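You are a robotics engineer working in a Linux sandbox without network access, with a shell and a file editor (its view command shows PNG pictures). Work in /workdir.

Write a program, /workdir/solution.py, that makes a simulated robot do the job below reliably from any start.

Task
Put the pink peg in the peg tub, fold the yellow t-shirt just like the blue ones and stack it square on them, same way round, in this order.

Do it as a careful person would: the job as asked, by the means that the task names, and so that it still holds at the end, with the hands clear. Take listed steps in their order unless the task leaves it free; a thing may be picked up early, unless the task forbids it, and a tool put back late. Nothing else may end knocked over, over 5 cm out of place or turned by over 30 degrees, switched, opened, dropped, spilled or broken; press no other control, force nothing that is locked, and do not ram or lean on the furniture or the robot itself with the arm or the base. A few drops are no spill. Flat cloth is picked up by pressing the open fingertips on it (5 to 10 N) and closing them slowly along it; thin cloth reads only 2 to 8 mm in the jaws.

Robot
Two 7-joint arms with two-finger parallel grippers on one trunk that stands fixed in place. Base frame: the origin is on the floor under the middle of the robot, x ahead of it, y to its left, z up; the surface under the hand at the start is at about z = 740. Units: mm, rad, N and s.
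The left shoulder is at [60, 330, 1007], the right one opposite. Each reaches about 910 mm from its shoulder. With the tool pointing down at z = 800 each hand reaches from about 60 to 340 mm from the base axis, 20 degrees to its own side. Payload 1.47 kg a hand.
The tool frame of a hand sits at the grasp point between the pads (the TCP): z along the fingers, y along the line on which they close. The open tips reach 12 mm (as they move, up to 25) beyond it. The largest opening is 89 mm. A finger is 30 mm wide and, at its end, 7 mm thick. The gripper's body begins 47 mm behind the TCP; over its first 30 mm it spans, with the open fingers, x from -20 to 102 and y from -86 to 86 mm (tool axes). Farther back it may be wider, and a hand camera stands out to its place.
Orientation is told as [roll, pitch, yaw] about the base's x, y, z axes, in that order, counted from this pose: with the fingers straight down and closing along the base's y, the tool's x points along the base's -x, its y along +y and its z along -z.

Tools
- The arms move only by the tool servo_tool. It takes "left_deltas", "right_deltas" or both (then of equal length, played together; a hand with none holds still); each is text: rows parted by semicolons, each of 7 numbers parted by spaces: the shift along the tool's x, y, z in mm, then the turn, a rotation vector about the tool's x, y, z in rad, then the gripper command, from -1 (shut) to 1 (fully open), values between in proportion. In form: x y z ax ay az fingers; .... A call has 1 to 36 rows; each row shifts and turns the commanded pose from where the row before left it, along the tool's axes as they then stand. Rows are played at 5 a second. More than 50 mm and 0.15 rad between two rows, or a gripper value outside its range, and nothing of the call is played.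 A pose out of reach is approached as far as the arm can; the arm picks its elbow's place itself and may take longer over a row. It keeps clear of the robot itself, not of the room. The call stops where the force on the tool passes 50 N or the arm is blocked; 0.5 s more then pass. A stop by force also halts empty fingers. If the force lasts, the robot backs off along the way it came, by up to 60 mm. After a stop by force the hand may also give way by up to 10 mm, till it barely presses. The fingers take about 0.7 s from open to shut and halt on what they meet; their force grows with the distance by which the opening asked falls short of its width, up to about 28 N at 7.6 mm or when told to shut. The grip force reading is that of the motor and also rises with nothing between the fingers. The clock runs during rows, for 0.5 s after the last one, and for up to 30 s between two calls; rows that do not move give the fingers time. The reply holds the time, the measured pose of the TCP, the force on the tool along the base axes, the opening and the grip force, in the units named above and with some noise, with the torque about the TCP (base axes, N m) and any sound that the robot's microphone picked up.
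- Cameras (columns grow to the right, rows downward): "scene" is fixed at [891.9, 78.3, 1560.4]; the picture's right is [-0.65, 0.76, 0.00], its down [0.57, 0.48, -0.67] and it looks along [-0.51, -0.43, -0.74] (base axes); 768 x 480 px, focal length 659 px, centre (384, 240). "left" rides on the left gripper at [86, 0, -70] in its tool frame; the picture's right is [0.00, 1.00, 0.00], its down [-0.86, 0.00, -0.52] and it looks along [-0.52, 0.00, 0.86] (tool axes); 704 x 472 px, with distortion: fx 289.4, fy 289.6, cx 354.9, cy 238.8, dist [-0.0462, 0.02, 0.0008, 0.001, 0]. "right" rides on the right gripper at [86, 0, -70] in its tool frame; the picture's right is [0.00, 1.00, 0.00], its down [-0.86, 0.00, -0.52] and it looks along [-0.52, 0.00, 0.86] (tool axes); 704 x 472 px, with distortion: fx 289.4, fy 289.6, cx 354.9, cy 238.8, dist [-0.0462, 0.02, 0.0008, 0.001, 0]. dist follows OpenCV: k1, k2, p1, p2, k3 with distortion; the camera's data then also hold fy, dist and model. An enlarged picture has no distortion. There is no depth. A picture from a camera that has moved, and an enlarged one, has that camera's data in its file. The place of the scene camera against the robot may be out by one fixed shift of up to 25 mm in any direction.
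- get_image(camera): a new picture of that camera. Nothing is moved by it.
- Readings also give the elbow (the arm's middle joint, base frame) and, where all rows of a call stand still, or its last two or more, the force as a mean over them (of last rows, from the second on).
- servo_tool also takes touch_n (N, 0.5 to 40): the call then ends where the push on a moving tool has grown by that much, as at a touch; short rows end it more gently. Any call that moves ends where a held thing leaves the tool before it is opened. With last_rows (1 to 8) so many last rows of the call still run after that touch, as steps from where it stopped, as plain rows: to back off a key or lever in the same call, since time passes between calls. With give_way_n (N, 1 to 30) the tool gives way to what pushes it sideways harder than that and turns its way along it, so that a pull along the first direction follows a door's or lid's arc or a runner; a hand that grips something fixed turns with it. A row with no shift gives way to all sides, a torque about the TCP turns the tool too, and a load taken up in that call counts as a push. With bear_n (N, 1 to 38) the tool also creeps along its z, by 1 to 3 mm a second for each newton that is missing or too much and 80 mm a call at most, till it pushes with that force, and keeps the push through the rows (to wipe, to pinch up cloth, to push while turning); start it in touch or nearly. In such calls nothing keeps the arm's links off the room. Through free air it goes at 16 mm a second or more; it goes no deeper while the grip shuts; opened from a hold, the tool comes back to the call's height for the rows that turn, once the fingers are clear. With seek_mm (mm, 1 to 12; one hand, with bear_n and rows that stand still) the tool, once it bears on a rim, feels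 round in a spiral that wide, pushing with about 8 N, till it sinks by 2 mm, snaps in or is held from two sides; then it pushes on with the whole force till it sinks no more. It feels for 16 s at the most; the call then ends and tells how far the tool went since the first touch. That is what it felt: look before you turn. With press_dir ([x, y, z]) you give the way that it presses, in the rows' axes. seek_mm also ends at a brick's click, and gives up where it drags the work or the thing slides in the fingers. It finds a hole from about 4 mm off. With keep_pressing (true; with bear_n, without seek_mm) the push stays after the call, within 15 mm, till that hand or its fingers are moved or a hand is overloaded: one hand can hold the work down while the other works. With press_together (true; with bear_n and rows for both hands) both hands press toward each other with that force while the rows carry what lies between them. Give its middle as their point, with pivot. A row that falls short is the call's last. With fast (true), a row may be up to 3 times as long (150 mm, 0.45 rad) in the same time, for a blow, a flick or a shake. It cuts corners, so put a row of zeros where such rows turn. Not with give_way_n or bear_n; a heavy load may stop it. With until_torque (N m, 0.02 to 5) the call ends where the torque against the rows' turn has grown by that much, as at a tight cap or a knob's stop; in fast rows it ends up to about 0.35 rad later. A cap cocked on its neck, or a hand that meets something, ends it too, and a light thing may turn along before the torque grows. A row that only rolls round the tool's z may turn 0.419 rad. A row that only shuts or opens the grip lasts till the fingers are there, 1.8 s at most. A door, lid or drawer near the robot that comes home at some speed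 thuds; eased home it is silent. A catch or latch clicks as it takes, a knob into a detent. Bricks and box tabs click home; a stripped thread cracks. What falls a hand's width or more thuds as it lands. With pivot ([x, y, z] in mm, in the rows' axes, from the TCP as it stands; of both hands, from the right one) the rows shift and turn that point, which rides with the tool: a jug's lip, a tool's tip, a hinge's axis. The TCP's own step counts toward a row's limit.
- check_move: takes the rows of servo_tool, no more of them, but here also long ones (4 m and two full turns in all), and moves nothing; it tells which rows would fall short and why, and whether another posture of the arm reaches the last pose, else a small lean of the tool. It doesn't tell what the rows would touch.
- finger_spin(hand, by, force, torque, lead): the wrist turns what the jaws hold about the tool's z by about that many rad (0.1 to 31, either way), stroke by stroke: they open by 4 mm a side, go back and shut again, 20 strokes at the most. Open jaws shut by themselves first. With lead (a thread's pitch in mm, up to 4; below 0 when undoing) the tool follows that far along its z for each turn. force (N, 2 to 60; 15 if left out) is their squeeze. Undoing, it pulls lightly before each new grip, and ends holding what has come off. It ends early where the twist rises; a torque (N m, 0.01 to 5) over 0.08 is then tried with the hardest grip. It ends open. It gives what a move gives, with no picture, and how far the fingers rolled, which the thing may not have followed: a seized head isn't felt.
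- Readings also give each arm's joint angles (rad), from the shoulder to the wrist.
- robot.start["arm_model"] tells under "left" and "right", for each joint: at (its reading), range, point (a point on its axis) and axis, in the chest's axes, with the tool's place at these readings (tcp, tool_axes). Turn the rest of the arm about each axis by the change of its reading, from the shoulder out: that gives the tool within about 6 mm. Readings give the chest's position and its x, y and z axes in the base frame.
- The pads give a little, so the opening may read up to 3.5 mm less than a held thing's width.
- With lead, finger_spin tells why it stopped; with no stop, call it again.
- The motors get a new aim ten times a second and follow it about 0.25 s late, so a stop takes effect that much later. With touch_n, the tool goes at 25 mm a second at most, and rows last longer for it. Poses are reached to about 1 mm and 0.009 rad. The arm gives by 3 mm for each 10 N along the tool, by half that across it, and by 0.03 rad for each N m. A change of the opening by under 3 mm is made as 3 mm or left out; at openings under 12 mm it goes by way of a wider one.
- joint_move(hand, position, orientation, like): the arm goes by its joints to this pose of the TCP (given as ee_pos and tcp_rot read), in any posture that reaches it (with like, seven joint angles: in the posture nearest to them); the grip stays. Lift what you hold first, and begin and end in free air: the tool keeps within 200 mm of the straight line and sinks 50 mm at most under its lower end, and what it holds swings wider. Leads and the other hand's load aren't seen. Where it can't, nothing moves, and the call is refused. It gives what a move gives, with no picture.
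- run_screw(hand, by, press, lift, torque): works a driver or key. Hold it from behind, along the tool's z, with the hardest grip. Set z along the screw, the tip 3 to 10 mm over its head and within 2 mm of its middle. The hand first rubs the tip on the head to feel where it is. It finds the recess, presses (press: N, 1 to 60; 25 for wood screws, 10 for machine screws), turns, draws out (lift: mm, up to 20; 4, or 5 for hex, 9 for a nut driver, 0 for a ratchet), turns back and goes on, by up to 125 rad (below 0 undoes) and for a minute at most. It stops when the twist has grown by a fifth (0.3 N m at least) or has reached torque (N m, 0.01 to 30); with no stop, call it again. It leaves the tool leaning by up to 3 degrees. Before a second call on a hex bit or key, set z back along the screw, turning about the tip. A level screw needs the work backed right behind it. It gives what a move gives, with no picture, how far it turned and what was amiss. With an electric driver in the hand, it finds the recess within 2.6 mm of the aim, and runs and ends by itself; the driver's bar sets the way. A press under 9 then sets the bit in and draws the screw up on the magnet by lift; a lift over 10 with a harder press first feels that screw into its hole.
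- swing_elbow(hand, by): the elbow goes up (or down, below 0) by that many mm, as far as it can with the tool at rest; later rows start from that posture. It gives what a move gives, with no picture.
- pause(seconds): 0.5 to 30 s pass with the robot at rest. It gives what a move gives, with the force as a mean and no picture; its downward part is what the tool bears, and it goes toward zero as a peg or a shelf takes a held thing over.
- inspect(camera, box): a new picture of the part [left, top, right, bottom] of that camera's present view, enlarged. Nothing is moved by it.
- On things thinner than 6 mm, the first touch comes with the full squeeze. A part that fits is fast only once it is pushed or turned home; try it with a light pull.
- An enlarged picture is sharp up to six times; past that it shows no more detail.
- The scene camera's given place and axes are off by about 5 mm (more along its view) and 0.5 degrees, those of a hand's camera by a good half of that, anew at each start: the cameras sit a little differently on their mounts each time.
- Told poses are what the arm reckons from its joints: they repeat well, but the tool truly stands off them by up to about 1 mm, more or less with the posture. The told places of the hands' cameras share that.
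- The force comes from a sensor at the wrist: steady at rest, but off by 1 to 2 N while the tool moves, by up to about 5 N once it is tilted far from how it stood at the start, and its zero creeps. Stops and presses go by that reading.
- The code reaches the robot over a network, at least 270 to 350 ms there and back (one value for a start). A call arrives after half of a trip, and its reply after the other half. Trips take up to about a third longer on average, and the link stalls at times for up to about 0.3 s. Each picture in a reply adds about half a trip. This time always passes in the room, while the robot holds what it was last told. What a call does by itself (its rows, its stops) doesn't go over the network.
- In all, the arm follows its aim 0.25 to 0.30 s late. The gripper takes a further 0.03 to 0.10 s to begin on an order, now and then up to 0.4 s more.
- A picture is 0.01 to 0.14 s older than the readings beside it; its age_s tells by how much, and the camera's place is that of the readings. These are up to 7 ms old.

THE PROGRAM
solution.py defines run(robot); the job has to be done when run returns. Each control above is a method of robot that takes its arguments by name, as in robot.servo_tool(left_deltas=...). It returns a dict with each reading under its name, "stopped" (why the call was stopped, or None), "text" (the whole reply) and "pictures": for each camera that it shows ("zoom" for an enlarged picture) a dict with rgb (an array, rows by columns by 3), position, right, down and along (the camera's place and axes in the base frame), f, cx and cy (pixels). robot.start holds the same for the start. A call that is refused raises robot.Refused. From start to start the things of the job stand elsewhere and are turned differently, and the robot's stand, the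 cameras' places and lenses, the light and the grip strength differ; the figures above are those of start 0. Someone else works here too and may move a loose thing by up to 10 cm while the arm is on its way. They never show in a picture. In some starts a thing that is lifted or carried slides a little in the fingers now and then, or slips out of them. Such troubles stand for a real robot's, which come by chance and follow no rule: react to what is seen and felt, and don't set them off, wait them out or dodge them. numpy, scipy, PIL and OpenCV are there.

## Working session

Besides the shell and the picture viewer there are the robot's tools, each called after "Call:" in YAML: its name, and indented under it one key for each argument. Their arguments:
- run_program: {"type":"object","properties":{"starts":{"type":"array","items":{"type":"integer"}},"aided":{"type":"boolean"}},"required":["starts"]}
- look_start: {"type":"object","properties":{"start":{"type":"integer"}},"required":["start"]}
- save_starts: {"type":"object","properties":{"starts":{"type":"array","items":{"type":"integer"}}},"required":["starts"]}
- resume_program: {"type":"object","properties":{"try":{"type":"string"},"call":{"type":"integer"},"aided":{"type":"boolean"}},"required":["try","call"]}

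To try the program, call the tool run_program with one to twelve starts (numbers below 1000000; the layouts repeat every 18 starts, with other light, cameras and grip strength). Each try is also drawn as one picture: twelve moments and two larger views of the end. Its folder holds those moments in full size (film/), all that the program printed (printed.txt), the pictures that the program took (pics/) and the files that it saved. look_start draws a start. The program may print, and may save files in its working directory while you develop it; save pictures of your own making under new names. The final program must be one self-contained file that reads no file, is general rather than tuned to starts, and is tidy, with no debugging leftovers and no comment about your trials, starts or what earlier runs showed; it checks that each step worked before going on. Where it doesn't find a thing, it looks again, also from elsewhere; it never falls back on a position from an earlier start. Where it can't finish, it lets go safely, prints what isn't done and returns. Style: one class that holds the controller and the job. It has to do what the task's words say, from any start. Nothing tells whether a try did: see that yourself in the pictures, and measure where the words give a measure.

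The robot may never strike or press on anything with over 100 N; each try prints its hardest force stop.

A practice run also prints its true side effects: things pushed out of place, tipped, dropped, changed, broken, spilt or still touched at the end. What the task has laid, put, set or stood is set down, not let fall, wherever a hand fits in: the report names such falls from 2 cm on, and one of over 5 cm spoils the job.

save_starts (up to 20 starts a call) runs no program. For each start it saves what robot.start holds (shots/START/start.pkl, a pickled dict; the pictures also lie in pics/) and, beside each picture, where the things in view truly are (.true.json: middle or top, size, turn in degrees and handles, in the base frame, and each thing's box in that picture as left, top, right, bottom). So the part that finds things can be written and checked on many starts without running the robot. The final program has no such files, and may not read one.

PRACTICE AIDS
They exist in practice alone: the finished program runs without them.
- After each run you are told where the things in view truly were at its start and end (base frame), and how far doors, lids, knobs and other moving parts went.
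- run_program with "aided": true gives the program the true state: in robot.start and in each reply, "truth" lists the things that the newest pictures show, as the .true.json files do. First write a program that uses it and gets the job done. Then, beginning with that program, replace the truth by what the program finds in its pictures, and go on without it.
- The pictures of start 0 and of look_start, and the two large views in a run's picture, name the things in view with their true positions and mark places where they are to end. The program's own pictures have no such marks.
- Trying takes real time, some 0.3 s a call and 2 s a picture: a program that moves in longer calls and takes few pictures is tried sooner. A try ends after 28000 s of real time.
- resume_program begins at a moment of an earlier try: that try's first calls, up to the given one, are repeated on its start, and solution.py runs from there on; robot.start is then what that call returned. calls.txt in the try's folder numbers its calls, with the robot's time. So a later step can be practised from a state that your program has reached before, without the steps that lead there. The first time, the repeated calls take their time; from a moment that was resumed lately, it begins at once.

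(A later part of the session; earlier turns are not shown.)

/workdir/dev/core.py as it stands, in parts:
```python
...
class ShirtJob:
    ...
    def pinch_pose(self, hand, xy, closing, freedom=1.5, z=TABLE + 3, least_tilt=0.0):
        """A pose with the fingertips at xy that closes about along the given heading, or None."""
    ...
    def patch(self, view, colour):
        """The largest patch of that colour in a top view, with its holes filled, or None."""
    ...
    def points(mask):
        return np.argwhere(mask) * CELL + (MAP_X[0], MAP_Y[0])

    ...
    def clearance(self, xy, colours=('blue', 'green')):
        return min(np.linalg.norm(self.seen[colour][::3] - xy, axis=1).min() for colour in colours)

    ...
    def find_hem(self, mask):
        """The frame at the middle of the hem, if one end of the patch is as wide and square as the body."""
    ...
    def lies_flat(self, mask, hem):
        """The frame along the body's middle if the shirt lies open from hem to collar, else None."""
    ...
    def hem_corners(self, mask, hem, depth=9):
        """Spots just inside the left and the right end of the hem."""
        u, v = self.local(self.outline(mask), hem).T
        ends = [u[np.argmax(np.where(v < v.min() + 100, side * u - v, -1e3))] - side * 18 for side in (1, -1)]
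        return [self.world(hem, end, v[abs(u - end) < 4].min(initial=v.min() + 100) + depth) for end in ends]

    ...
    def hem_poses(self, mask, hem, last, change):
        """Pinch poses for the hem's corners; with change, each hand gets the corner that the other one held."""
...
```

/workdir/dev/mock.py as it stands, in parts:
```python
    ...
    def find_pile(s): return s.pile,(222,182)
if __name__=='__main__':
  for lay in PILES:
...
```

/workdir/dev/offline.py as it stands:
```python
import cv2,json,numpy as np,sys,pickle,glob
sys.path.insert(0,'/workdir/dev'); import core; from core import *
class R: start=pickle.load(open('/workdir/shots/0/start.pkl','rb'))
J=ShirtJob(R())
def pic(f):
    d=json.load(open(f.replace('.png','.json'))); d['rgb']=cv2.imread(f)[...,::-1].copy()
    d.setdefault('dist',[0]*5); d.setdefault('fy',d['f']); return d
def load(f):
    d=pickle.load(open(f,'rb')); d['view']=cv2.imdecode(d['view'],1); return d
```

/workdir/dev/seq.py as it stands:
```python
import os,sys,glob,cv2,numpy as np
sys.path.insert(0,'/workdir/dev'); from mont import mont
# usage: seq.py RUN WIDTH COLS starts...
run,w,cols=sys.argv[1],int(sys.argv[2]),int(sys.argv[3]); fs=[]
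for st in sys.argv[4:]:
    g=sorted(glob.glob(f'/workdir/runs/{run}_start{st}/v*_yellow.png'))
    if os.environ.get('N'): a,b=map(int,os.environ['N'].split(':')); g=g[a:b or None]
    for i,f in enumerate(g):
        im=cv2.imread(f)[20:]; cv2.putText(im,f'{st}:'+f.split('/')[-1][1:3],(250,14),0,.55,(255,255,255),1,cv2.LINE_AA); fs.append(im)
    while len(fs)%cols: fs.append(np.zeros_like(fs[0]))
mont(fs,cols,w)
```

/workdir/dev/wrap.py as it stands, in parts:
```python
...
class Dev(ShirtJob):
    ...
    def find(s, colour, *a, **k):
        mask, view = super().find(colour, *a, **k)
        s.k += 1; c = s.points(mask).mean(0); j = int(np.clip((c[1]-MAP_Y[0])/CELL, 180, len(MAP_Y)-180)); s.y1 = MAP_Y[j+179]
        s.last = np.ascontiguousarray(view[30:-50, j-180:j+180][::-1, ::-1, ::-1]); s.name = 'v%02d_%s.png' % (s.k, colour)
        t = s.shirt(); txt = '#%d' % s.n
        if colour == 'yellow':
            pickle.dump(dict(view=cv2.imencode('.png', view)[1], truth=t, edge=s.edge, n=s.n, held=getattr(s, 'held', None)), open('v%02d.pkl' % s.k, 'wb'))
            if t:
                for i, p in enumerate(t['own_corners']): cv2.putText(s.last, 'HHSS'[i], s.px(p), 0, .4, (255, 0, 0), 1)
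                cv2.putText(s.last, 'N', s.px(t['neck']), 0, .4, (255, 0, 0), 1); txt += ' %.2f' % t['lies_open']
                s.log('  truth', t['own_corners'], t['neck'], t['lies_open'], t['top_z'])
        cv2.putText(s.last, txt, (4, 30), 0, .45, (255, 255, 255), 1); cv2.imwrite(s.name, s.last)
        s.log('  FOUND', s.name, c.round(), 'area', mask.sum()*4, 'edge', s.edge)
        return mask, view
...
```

View /tmp/m1.png

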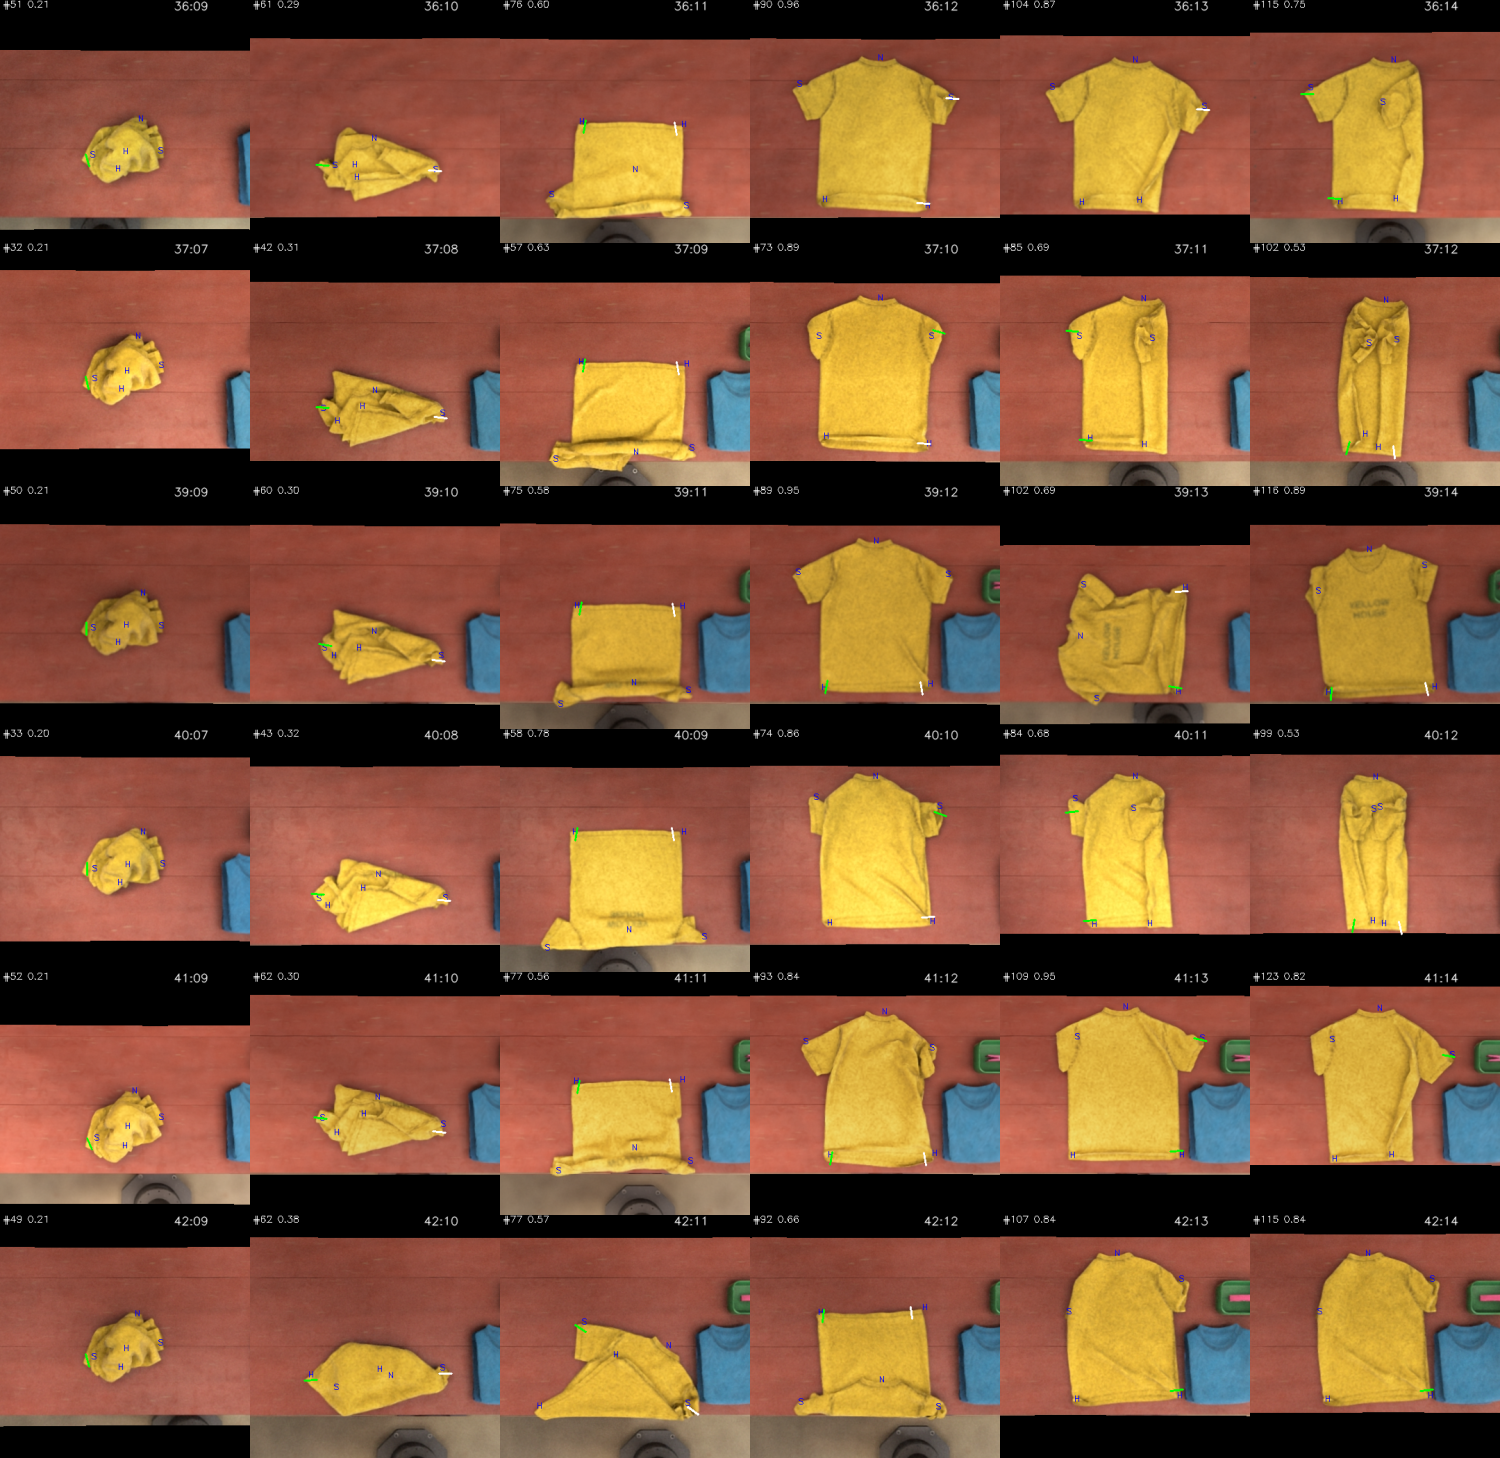

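View /tmp/m2.png

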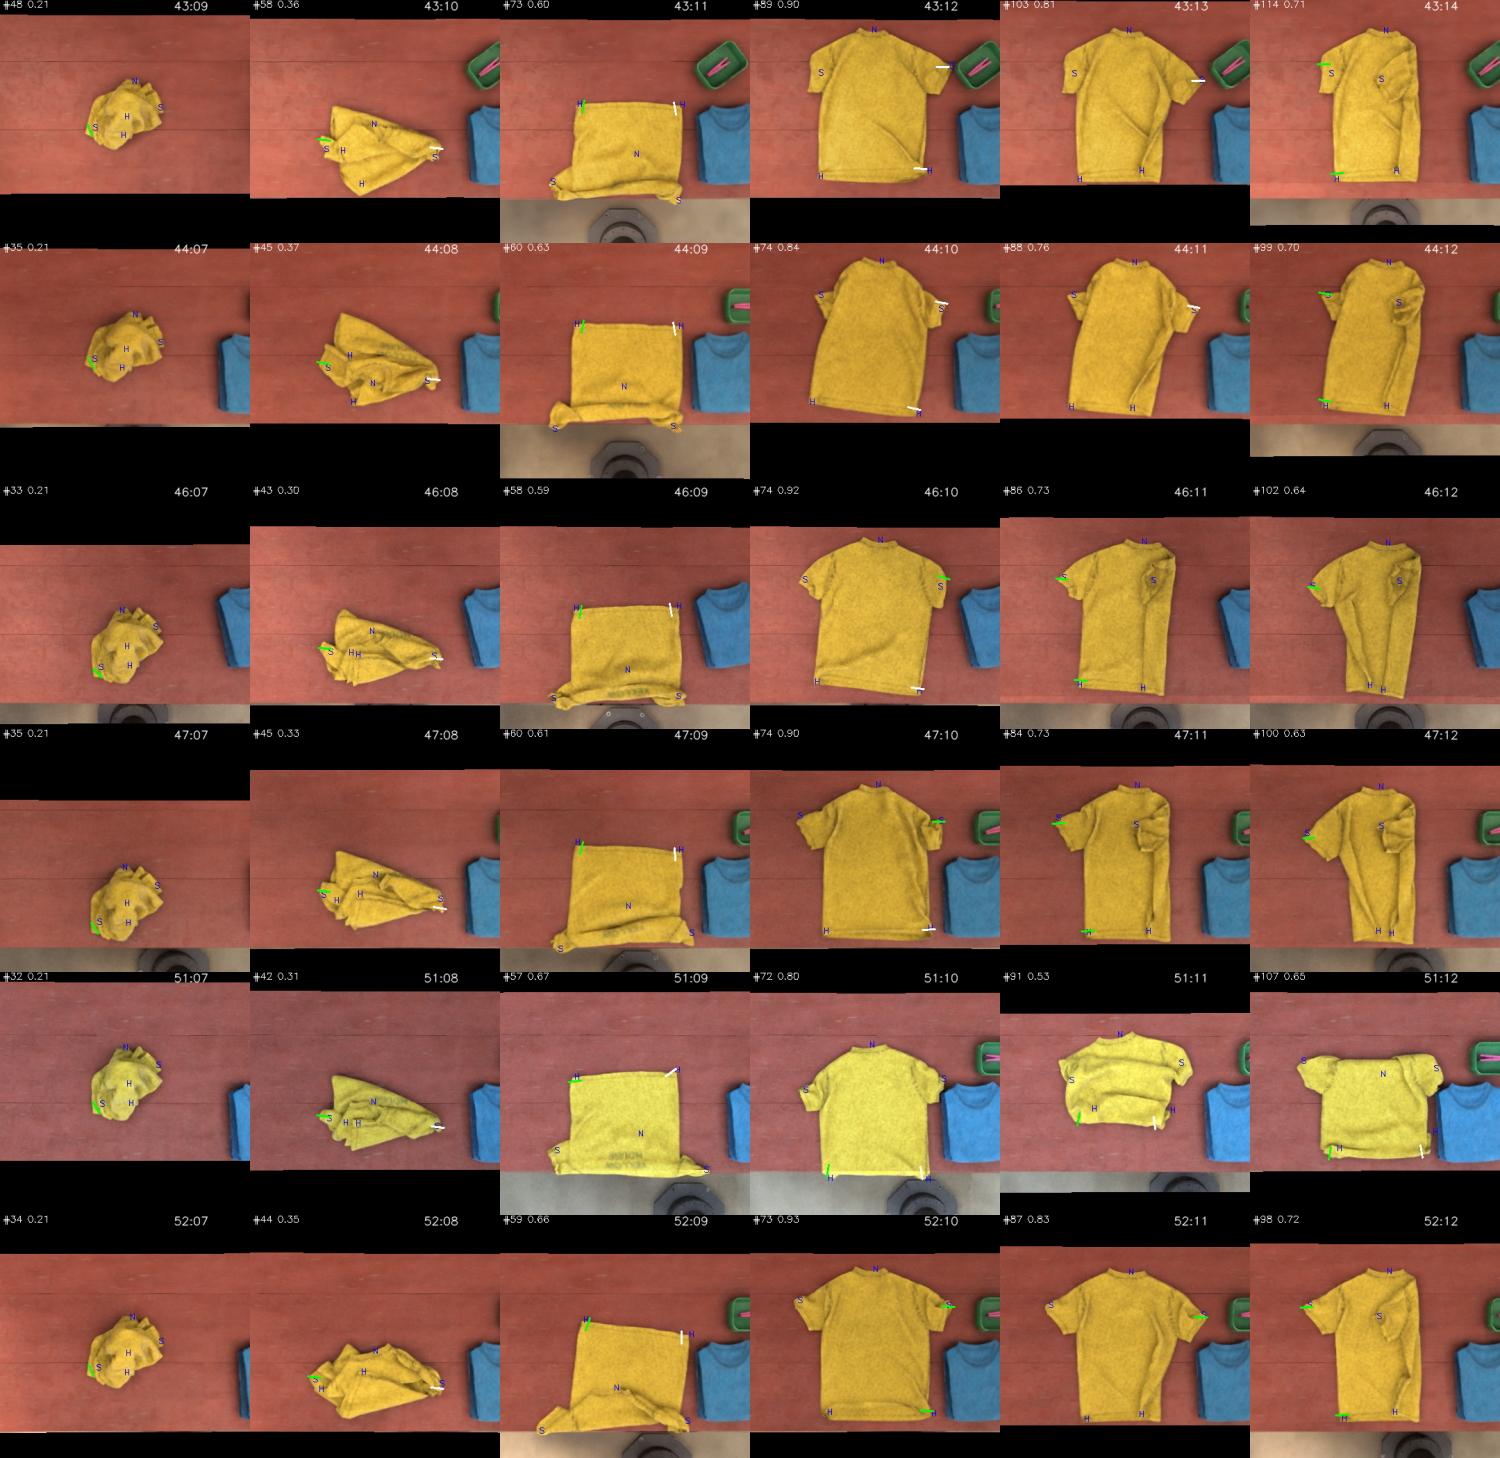

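```bash
cd /workdir; N=0:8 python3 dev/seq.py 024 220 8 55 57 59 63 65 69 70; cp /tmp/m.png /tmp/m1.png; N=0:8 python3 dev/seq.py 024 220 8 58 60 61 62 64; cp /tmp/m.png /tmp/m2.png
```

```text
(no output)
```

View /tmp/m1.png

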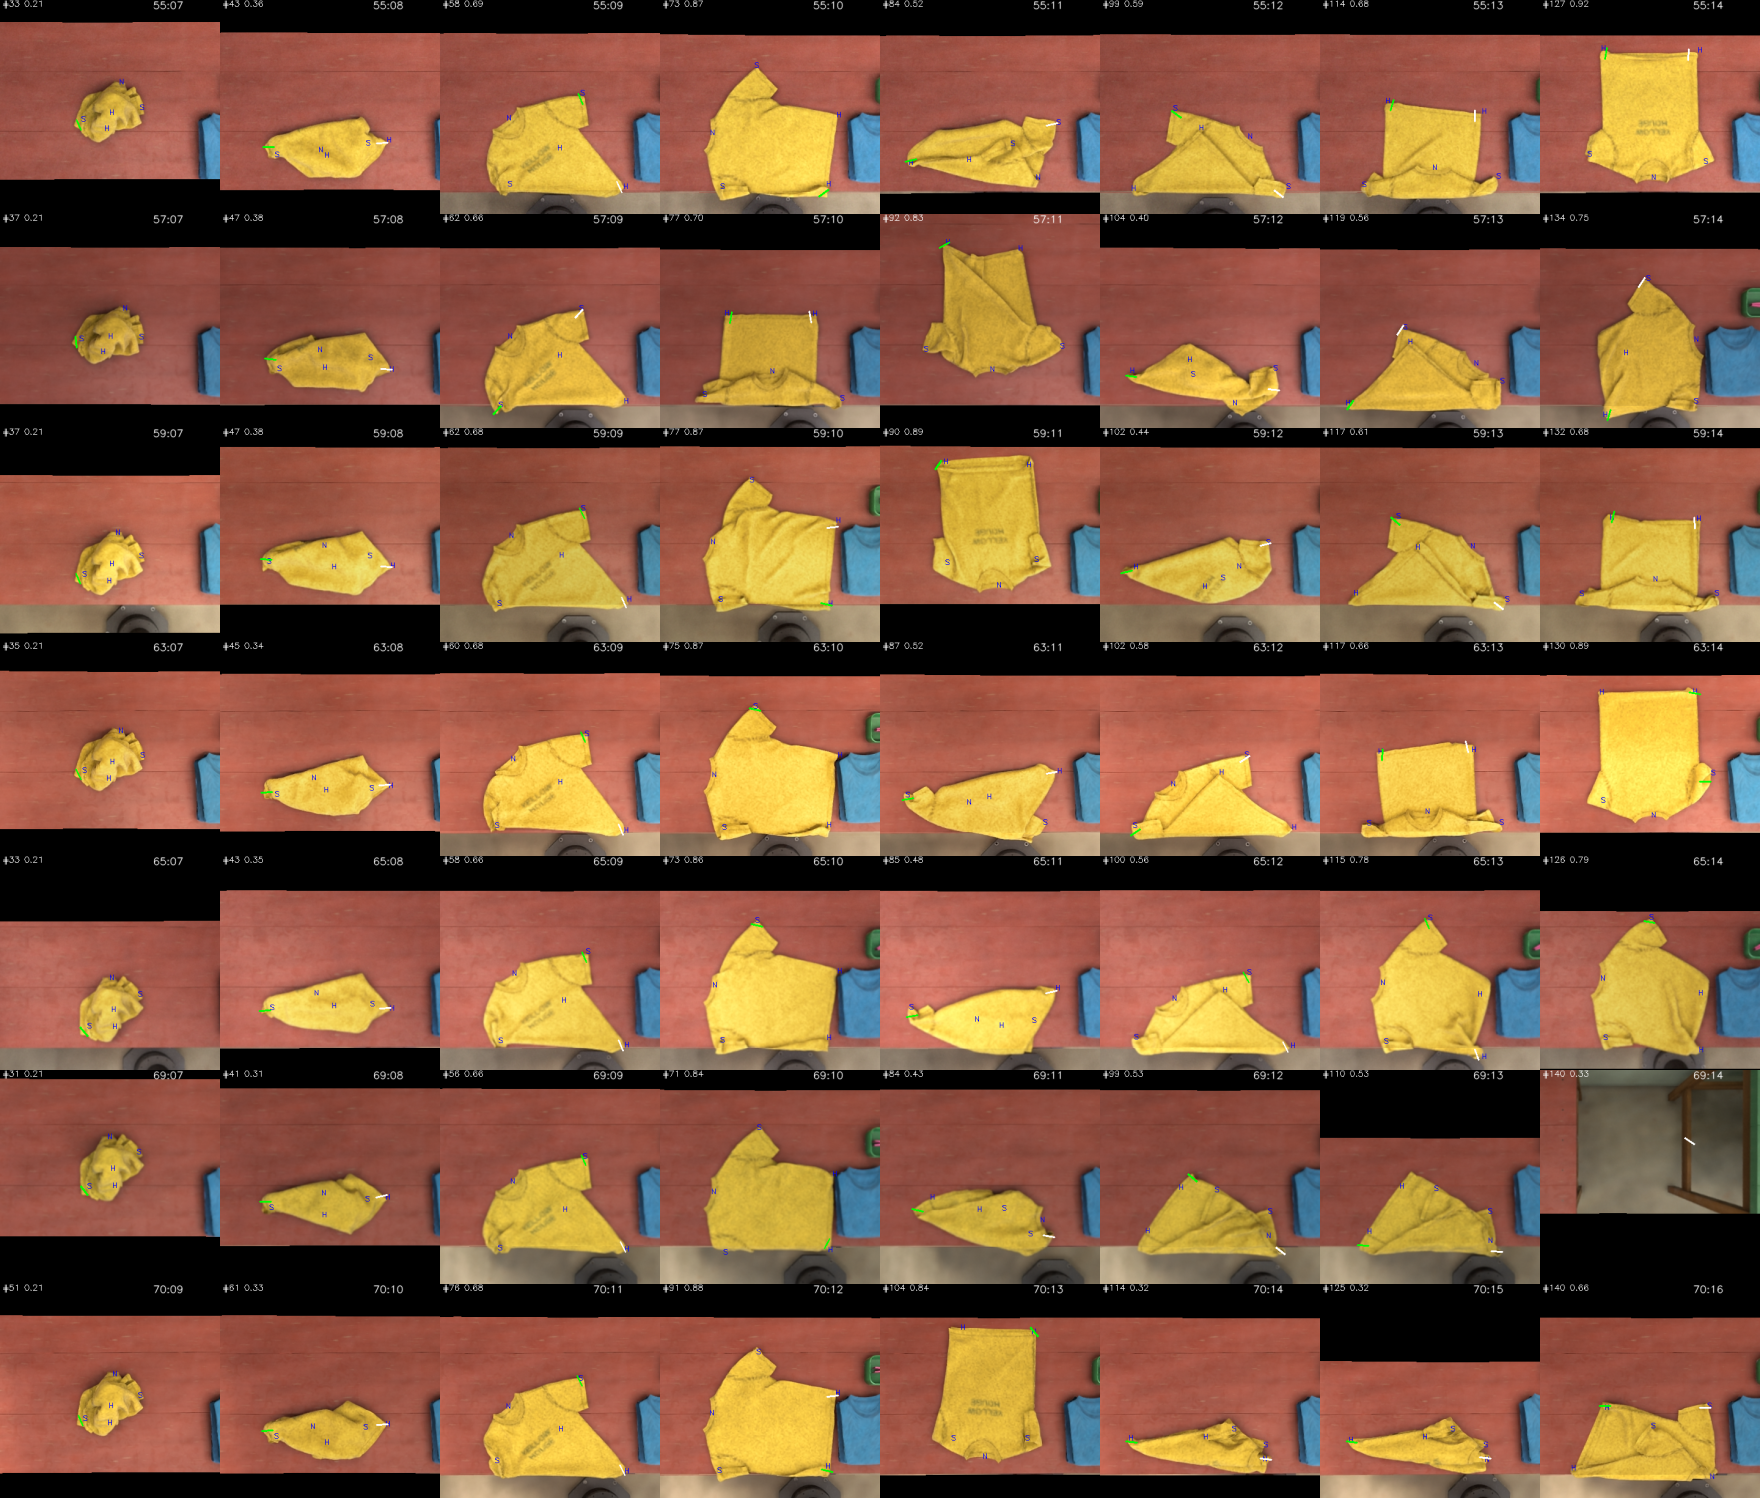

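View /tmp/m2.png

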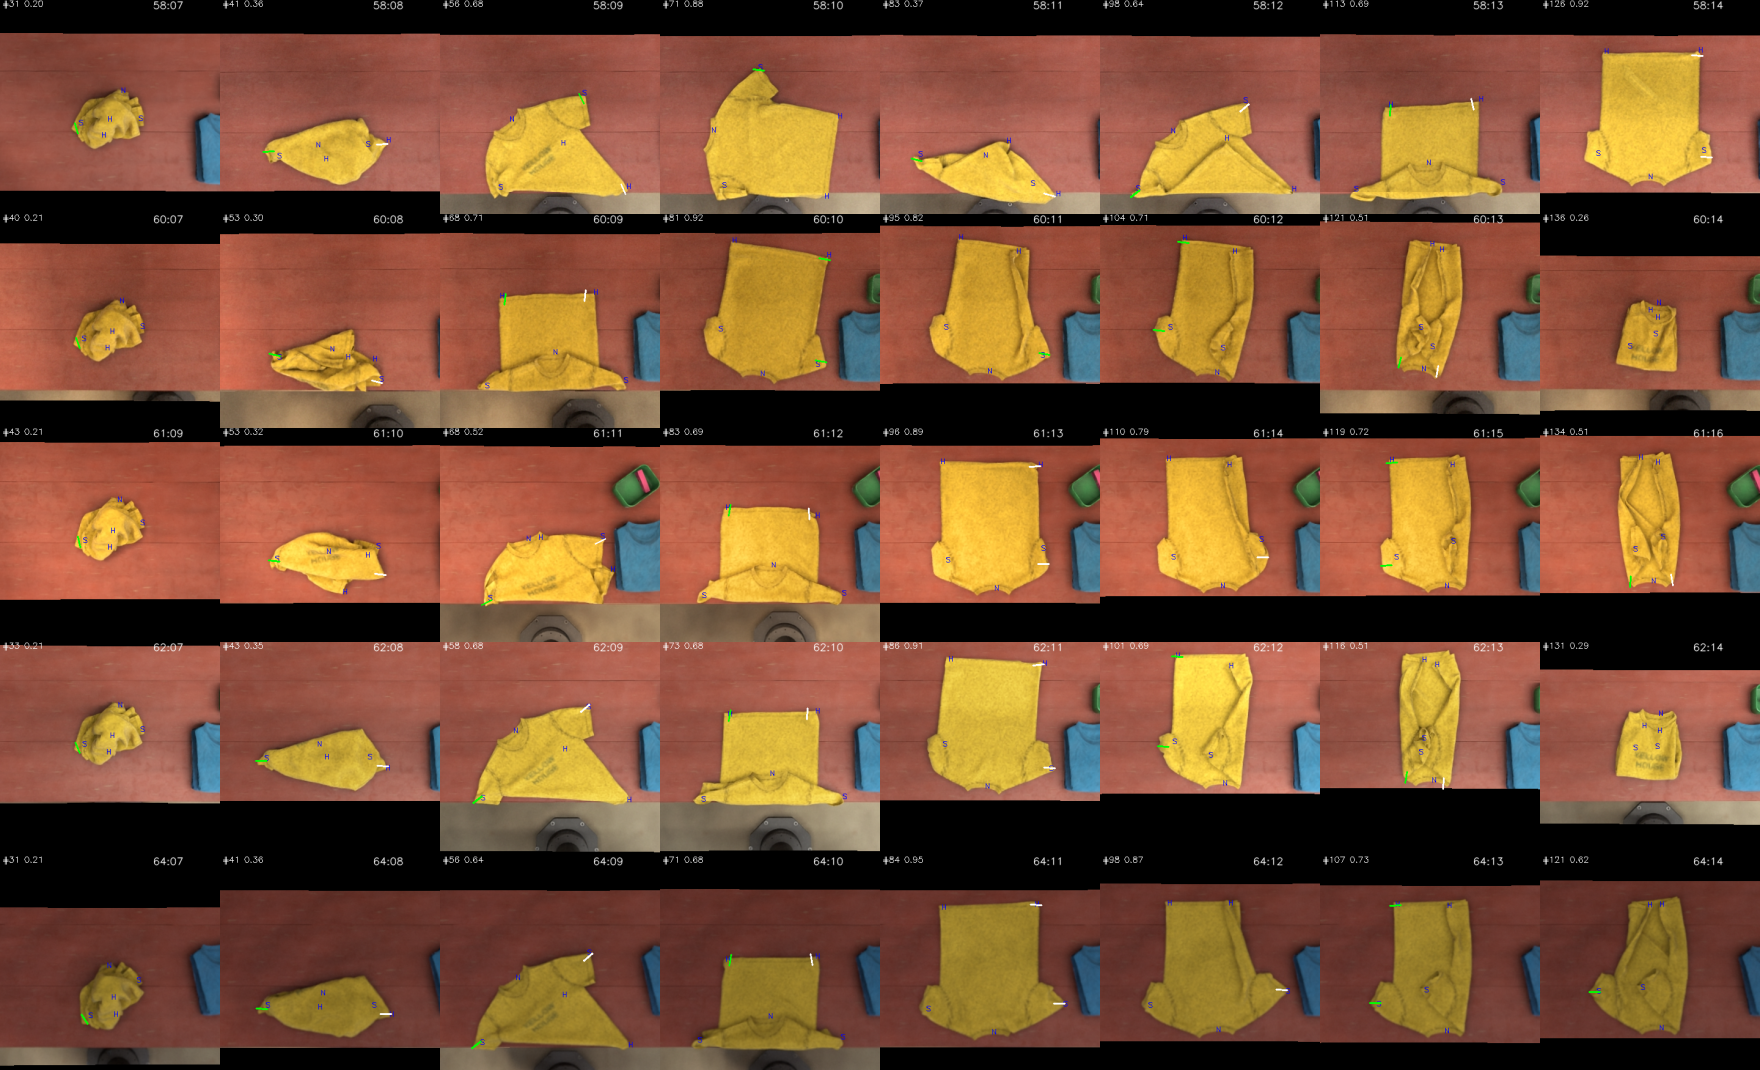

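```bash
cd /workdir; cat > dev/dbg.py <<'E'
import sys,re; sys.path.insert(0,'/workdir/dev')
from offline import *
def state(run,st,k):
    d=load(f'/workdir/runs/{run}_start{st}/v{k:02d}.pkl'); view=d['view']
    J.edge=d['edge']; mask=J.patch(view,'yellow')
    sd=pickle.load(open(f'/workdir/shots/{st%18}/start.pkl','rb')) if False else None
    J.seen={}
    for f in sorted(glob.glob(f'/workdir/runs/{run}_start{st}/v*.pkl')):
        v=load(f)['view']
        for c in ('blue','green'):
            m=J.patch(v,c)
            if m is not None and (c not in J.seen or m.sum()>len(J.seen[c])): J.seen[c]=J.points(m)
    for c in ('blue','green'): J.seen.setdefault(c,np.array([[500,-500.]]))
    return d,view,mask
if __name__=='__main__':
    for a in sys.argv[2:]:
        st,k=map(int,a.split(':')); d,view,mask=state(sys.argv[1],st,k)
        hem=J.find_hem(mask); fr=hem and J.lies_flat(mask,hem)
        print(a,'edge',J.edge,'hem',hem and (hem[0].round(),round(hem[1],2)),'flat',bool(fr),'truth',d['truth'] and d['truth']['own_corners'])
        if hem:
            c=J.hem_corners(mask,hem); print('   ',np.round(c).tolist(),[round(J.clearance(x)) for x in c], J.hem_poses(mask,hem,None,False) is not None,[[J.pinch_pose(h,x,0) is not None for h in HANDS] for x in c])
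E
python3 dev/dbg.py 024 59:11 70:13 55:10 58:10 63:10 65:10 69:10 55:14 57:11 59:10 70:12 63:14 61:13
```

```text
59:11 edge 382.0 hem (array([862., 179.]), np.float64(-3.09)) flat True truth [[832.0, 47.0, 762.0], [842.0, 320.0, 750.0], [512.0, 313.0, 741.0], [522.0, 22.0, 760.0]]
    [[859.0, 54.0], [839.0, 320.0]] [274, 476] False [[True, False], [True, False]]
70:13 edge 334.0 hem None flat False truth [[795.0, 162.0, 744.0], [810.0, 394.0, 742.0], [448.0, 424.0, 746.0], [448.0, 181.0, 764.0]]
55:10 edge 330.0 hem None flat False truth [[575.0, -205.0, 742.0], [349.0, -171.0, 755.0], [342.0, 176.0, 756.0], [737.0, 63.0, 748.0]]
58:10 edge 326.0 hem None flat False truth [[572.0, -210.0, 742.0], [310.0, -166.0, 705.0], [346.0, 168.0, 758.0], [731.0, 49.0, 741.0]]
63:10 edge 334.0 hem None flat False truth [[582.0, -141.0, 742.0], [353.0, -105.0, 752.0], [345.0, 238.0, 760.0], [741.0, 135.0, 745.0]]
65:10 edge 330.0 hem None flat False truth [[576.0, -36.0, 742.0], [358.0, -2.0, 753.0], [349.0, 345.0, 761.0], [741.0, 232.0, 745.0]]
69:10 edge 382.0 hem None flat False truth [[611.0, 121.0, 742.0], [363.0, 136.0, 692.0], [355.0, 477.0, 666.0], [764.0, 368.0, 744.0]]
55:14 edge 330.0 hem (array([786.,  34.]), np.float64(-3.12)) flat True truth [[788.0, -129.0, 745.0], [793.0, 188.0, 748.0], [448.0, 232.0, 741.0], [423.0, -149.0, 746.0]]
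    [[779.0, -108.0], [783.0, 170.0]] [245, 470] True [[True, True], [True, False]]
57:11 edge 334.0 hem None flat False truth [[859.0, 333.0, 742.0], [839.0, 96.0, 750.0], [519.0, -43.0, 748.0], [509.0, 403.0, 746.0]]
59:10 edge 382.0 hem (array([512., -67.]), np.float64(1.49)) flat True truth [[649.0, -78.0, 746.0], [378.0, -53.0, 745.0], [392.0, 305.0, 761.0], [781.0, 204.0, 750.0]]
    [[380.0, -49.0], [633.0, -69.0]] [72, 36] True [[True, True], [True, True]]
70:12 edge 334.0 hem (array([470.,  66.]), np.float64(1.49)) flat True truth [[595.0, 60.0, 742.0], [355.0, 91.0, 757.0], [341.0, 446.0, 759.0], [729.0, 318.0, 750.0]]
    [[346.0, 85.0], [591.0, 67.0]] [55, 28] True [[True, True], [True, True]]
63:14 edge 336.0 hem (array([798., 124.]), np.float64(-3.12)) flat True truth [[787.0, 283.0, 742.0], [790.0, -22.0, 742.0], [524.0, -82.0, 741.0], [433.0, 278.0, 743.0]]
    [[799.0, -16.0], [787.0, 268.0]] [244, 465] True [[True, True], [True, False]]
61:13 edge 384.0 hem (array([847.,  72.]), np.float64(3.12)) flat True truth [[841.0, 235.0, 746.0], [831.0, -85.0, 746.0], [558.0, -95.0, 741.0], [520.0, 217.0, 749.0]]
    [[837.0, -66.0], [841.0, 214.0]] [148, 413] True [[False, True], [True, False]]
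```

```bash
cd /workdir; grep -n "FOUND v12" runs/024_start69/log.txt; awk '/FOUND v12/{f=1} f{print} /FOUND v14/{exit}' runs/024_start69/log.txt | cut -c1-210 | head -60; cat dev/mock.py | head -60
```

```text
106:  FOUND v12_yellow.png [452. 384.] area 79872 edge 382.0
  FOUND v12_yellow.png [452. 384.] area 79872 edge 382.0
  PINCH {'left': [605.07, 437.34, 743.0, 2.45, 0.0, -0.0], 'right': [366.04, 148.84, 743.0, 5.59, 0.0, 0.0]}
#100 joint 1029/238 [510 462 990] f[-1.  -0.4 -0.1] w88.8 j[-0.3 -0.  -0.  -0.3] [ 511 -462  991] f[-0.3 -0.6 -0.2] w35.5 j[-0.1 -0.  -0.2 -0.3] 
#101 servo 1036/243 [606 437 774] f[-0.9 -0.2  0.1] w35.5 j[-0.2  0.5  0.  -0.9] [366 150 774] f[-0.3 -0.1 -0.7] w35.5 j[ 0.7  0.6  0.4 -1.3] 
#102 servo 1053/246 [606 438 743] f[-0.3 -0.6  1.5] w35.5 j[-0.2  0.6  0.  -0.9] [366 150 745] f[-1.2 -0.3  1.6] w35.5 j[ 0.7  0.6  0.4 -1.2] ['stopped in row 8 (right hand): touch']
#103 servo 1071/248 [606 437 742] f[-1.7 -0.9  6.5] w3.2 j[-0.2  0.6  0.  -0.9] [366 149 740] f[-2.5 -4.   8.8] w0.0 j[ 0.7  0.6  0.4 -1.2] 
  TROUBLE the cloth is not in the hand
#104 servo 1095/251 [607 437 742] f[-1.9 -1.1  6.9] w3.2 j[-0.2  0.6  0.  -0.9] [366 149 904] f[ 0.  -0.3 -0.5] w36.0 j[ 0.6  0.4  0.5 -1.3] 
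#105 servo 1106/252 [606 437 743] f[-0.9 -0.5  1.4] w3.2 j[-0.2  0.6  0.  -0.9] [366 149 904] f[ 0.  -0.3 -0.6] w36.0 j[ 0.6  0.4  0.5 -1.3] ['stopped in row 1 (left hand): touch']
#106 servo 1122/254 [605 437 910] f[-0.4 -0.5  0.6] w36.5 j[-0.2  0.3  0.  -0.9] [366 149 904] f[ 0.  -0.3 -0.6] w36.0 j[ 0.6  0.4  0.5 -1.3] 
#107 joint 1124/256 [605 437 909] f[-0.5 -0.1  0.6] w36.0 j[-0.2  0.3  0.  -0.9] [ 509 -464  989] f[-0.1 -0.5 -0.1] w36.0 j[-0.2 -0.  -0.1 -0.3] 
#108 joint 1126/259 [ 397  384 1205] f[-0.5 -0.5  0.3] w36.5 j[-0.2 -0.6 -0.  -0.2] [ 510 -462  989] f[-0.1 -0.3 -0.3] w36.0 j[-0.2 -0.  -0.1 -0.3] 
#109 servo 1128/260 [ 398  384 1205] f[-0.6 -0.6  0.1] w88.8 j[-0.2 -0.6 -0.  -0.2] [ 510 -462  989] f[-0.1 -0.4 -0.5] w36.0 j[-0.2 -0.  -0.1 -0.3] 
  truth [[571.0, 487.0, 742.0], [424.0, 594.0, 742.0], [564.0, 373.0, 751.0], [489.0, 198.0, 743.0]] [393.0, 198.0, 766.0] 0.53 784.0
  FOUND v13_yellow.png [457. 389.] area 78584 edge 382.0
  PINCH {'left': [384.09, 605.17, 743.0, 3.09, 0.0, -0.0], 'right': [363.53, 166.51, 743.0, 3.09, 0.0, -0.0]}
#111 joint 1131/263 [510 462 990] f[-0.6 -0.5  0.4] w88.8 j[-0.2 -0.  -0.1 -0.3] [ 511 -462  989] f[-0.2 -0.3 -0.5] w36.0 j[-0.2 -0.  -0.1 -0.3] 
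#112 servo 1137/267 [383 606 773] f[-0.3 -0.6  0.6] w36.0 j[-0.4  0.2 -0.3 -0.8] [360 167 773] f[-0.2 -0.5 -0.6] w36.0 j[0.6 0.7 0.6 1.3] 
#113 servo 1153/270 [384 604 745] f[-0.8 -0.4  0.5] w36.0 j[-0.5  0.2 -0.2 -0.8] [364 167 747] f[-0.9 -1.   1.6] w36.0 j[0.6 0.7 0.5 1.4] ['stopped in row 7 (right hand): touch']
#114 servo 1226/276 [386 606 743] f[-1.3 -1.8  6.8] w3.2 j[-0.5  0.2 -0.2 -0.8] [364 166 698] f[-0.3 -0.6 -0.3] w0.0 j[0.6 0.8 0.5 1.4] 
  TROUBLE the cloth is not in the hand
#115 servo 1256/278 [386 606 743] f[-1.2 -1.5  6.5] w3.2 j[-0.5  0.2 -0.2 -0.8] [364 166 869] f[-0.3 -0.3 -0.7] w36.0 j[0.5 0.5 0.6 1.3] 
#116 servo 1281/280 [392 605 837] f[-0.8 -0.4 -0.2] w3.2 j[-0.4  0.  -0.2 -0.7] [363 166 867] f[-0.2 -0.4 -0.5] w36.0 j[0.5 0.5 0.6 1.3] 
#117 servo 1311/285 [394 606 750] f[-0.9 -0.3  1.6] w3.2 j[-0.5  0.2 -0.2 -0.8] [363 166 868] f[-0.1 -0.3 -0.3] w36.0 j[0.5 0.5 0.6 1.3] ['stopped in row 19 (left hand): touch']
#118 servo 1339/287 [393 604 918] f[-0.2 -0.7 -0.1] w36.0 j[-0.4 -0.1 -0.2 -0.7] [363 166 867] f[-0.1 -0.4 -0.2] w36.0 j[0.5 0.5 0.6 1.3] 
#119 joint 1343/290 [392 604 919] f[-0.6 -0.4  0.4] w36.0 j[-0.4 -0.1 -0.2 -0.7] [ 510 -463  989] f[-0.2 -0.5 -0.5] w36.0 j[-0.3 -0.   0.  -0.3] 
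#120 joint 1345/292 [ 403  388 1206] f[-0.5 -0.2  0.4] w36.0 j[-0.2 -0.6 -0.  -0.2] [ 511 -462  989] f[ 0.1 -0.5 -0.4] w36.0 j[-0.3 -0.   0.  -0.3] 
#121 servo 1347/293 [ 402  389 1205] f[-0.7 -0.6  0.3] w88.8 j[-0.2 -0.6 -0.  -0.2] [ 511 -462  989] f[-0.1 -0.6 -0.4] w36.0 j[-0.3 -0.   0.  -0.3] 
#123 joint 1351/296 [ 506   -1 1205] f[-0.7 -0.5 -0.2] w88.8 j[0.7 0.2 0.  0.7] [ 510 -462  989] f[-0.1 -0.6 -0.5] w36.0 j[-0.3 -0.   0.  -0.3] 
#125 joint 1355/299 [ 505  450 1205] f[-0.5 -0.7  0.2] w88.8 j[-0.3 -0.2  0.  -0.3] [ 511 -461  989] f[-0.2 -0.5 -0.5] w36.0 j[-0.3 -0.   0.  -0.3] 
#127 joint 1358/301 [510 462 990] f[-0.8 -0.6 -0.2] w88.8 j[-0.3 -0.   0.  -0.3] [ 510 -462  989] f[ 0.  -0.5 -0.3] w36.0 j[-0.3 -0.   0.  -0.3] 
#128 joint 1359/302 [510 462 990] f[-0.8 -0.3  0.4] w88.8 j[-0.3 -0.   0.  -0.3] [ 505 -450 1205] f[-0.3 -0.4 -1.1] w36.0 j[-0.3 -0.2 -0.  -0.3] 
#129 servo 1361/304 [510 462 990] f[-0.7 -0.5  0.4] w88.8 j[-0.3 -0.   0.  -0.3] [ 505 -450 1206] f[-0.5 -0.3 -0.7] w88.8 j[-0.3 -0.2 -0.  -0.3] 
#131 joint 1364/306 [510 462 990] f[-0.7 -0.5  0.3] w88.8 j[-0.3 -0.   0.  -0.3] [ 510 -461  990] f[ 0.  -1.  -0.6] w88.8 j[-0.3 -0.  -0.  -0.3] 
#132 joint 1367/309 [ 570    0 1205] f[-0.8 -0.7  0. ] w88.8 j[0.7 0.2 0.  0.7] [ 510 -462  990] f[ 0.  -0.4 -0.7] w88.8 j[-0.3 -0.  -0.  -0.3] 
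#134 joint 1371/312 [ 619  450 1205] f[-0.9 -0.6  0.2] w88.8 j[-0.2  0.1 -0.  -0.3] [ 511 -462  990] f[-0.2 -0.5 -0.3] w88.8 j[-0.3 -0.  -0.  -0.3] 
#136 joint 1374/314 [510 462 990] f[-0.7 -0.5  0.5] w88.8 j[-0.2 -0.  -0.  -0.3] [ 510 -462  990] f[-0.1 -0.7 -0.7] w88.8 j[-0.3 -0.  -0.  -0.3] 
#137 joint 1376/315 [510 461 990] f[-0.6 -0.5  0.5] w88.8 j[-0.2 -0.  -0.  -0.3] [ 619 -449 1205] f[-0.4  0.  -0.8] w88.8 j[-0.3  0.1  0.  -0.3] 
#139 joint 1380/318 [511 461 990] f[-0.9 -0.4  0.3] w88.8 j[-0.2 -0.  -0.  -0.3] [ 483 -886 1161] f[-0.9 -0.3  0.2] w88.8 j[-1.2  0.6  0.1 -1.1] 
  truth [[329.0, 427.0, 2.0], [344.0, 340.0, 20.0], [402.0, 554.0, 1.0], [417.0, 590.0, 1.0]] [281.0, 655.0, 2.0] 0.33 59.0
  FOUND v14_yellow.png [ 889. -866.] area 18636 edge 382.0
import sys; sys.path.insert(0,'/workdir/dev')
from offline import *
import traceback
PILES={0:(484,-549),1:(483,-333),3:(482,-207),4:(483,-433),5:(533,-183),6:(533,-83),7:(542,-285),8:(583,-283),10:(561,-300),11:(483,-133),15:(531,23),16:(482,-33)}
EDGE={5:375,6:375,7:375,15:375,8:425}
class M(ShirtJob):
    wipe=1; drop=24; inset=14; nip=9; short=10
    def __init__(s,lay):
        super().__init__(R()); s.at={h:ShirtJob.pose(s,h) for h in HANDS}; s.edge=EDGE.get(lay,325)+8; s.out=[]
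        c=np.array(PILES[lay],float); s.pile=(c-(111,0),0.02)
        s.seen['blue']=s.points(s.poly(s.pile,[(-91,0),(91,0),(91,222),(-91,222)]))
        s.seen['green']=s.points(s.poly(s.pile,[(-122,252),(-2,252),(-2,336),(-122,336)]))
    def poly(s,fr,pts):
        m=np.zeros((len(MAP_X),len(MAP_Y)),np.uint8)
        q=np.array([(s.world(fr,*p)-(MAP_X[0],MAP_Y[0]))/CELL for p in pts])[:,::-1].round().astype(np.int32)
        return cv2.fillPoly(m,[q],1)
    def pose(s,h): return s.at[h].copy()
    def log(s,*a): pass
    def snap(s,*a): pass
    def shirt(s): pass
    def check_hold(s,h): pass
    def swing(s,h,p): s.at[h]=s.within_reach(h,p)
    def move(s,*steps,**k):
        for st in steps:
            for h in HANDS:
                if h in st:
                    p=s.at[h]=s.within_reach(h,st[h]); s.worst[h]=max(s.worst[h],s.tilt(p) if p[2]<860 else 0)
                    s.low=max(s.low,(s.lifted_clear(p,s.floor(p[:2]))-p)[2])
    def tell(s,name):
        s.out.append('%s %.2f/%.2f low%.0f'%(name,s.worst[LEFT],s.worst[RIGHT],s.low)); s.worst=dict.fromkeys(HANDS,0); s.low=0
    worst=None; low=0
    def glance(s,h,c,z):
        mid=(s.at[LEFT][:2]+s.at[RIGHT][:2])/2; s.seen[c]=s.points(s.poly((mid,s.head),[(-90,0),(90,0),(90,255),(-90,255)])); return 1
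    def find(s,c,*a,**k): return s.mask,None
    def find_pile(s): return s.pile,(222,182)
if __name__=='__main__':
  for lay in PILES:
    s=M(lay); s.worst=dict.fromkeys(HANDS,0)
    try:
        pl=s.shirt_place(); s.head=pl[1]; s.out.append('y%.0f th%.2f'%(pl[0][1],pl[1]))
        s.lay_away(290,{LEFT:0.1,RIGHT:PI-0.1}) if lay%2 else s.lay_away(290,{LEFT:PI-0.1,RIGHT:0.1}); s.tell('lay')
        fr=(s.world(pl,0,LENGTH),pl[1]+PI)
        half=[(156,0),(156,270),(200,250),(245,345),(155,405),(55,430),(50,442)]
        m=s.poly(fr,half+[(-u,v) for u,v in half[::-1]])
        for side in (1,-1):
            for xy,shift in s.flap(m,fr,side,(side*84,)*2,8):
                poses={h:s.pinch_pose(h,xy,fr[1]+PI/2,0.8) for h in HANDS}
                hand=min(HANDS,key=lambda h:np.inf if poses[h] is None else np.linalg.norm(xy+shift/2-s.shoulder[h][:2]))
                s.fold_over({hand:poses[hand]},{hand:shift})
        s.tell('sides')
        half=[(90,0),(90,418),(55,430),(50,442)]
        m=s.poly(fr,half+[(-u,v) for u,v in half[::-1]])
        hd=s.fold_half(m,fr); s.tell('half')
        s.mask=s.poly((s.seen['yellow'][0],hd),[(-92,-110),(92,-110),(92,110),(-92,110)])
        s.stack(hd); s.tell('stack')
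    except Exception as e: s.out.append('FAIL '+traceback.format_exc().split('\n')[-2]+' in '+traceback.extract_tb(e.__traceback__)[1].name)
    print(lay,' | '.join(s.out))
```

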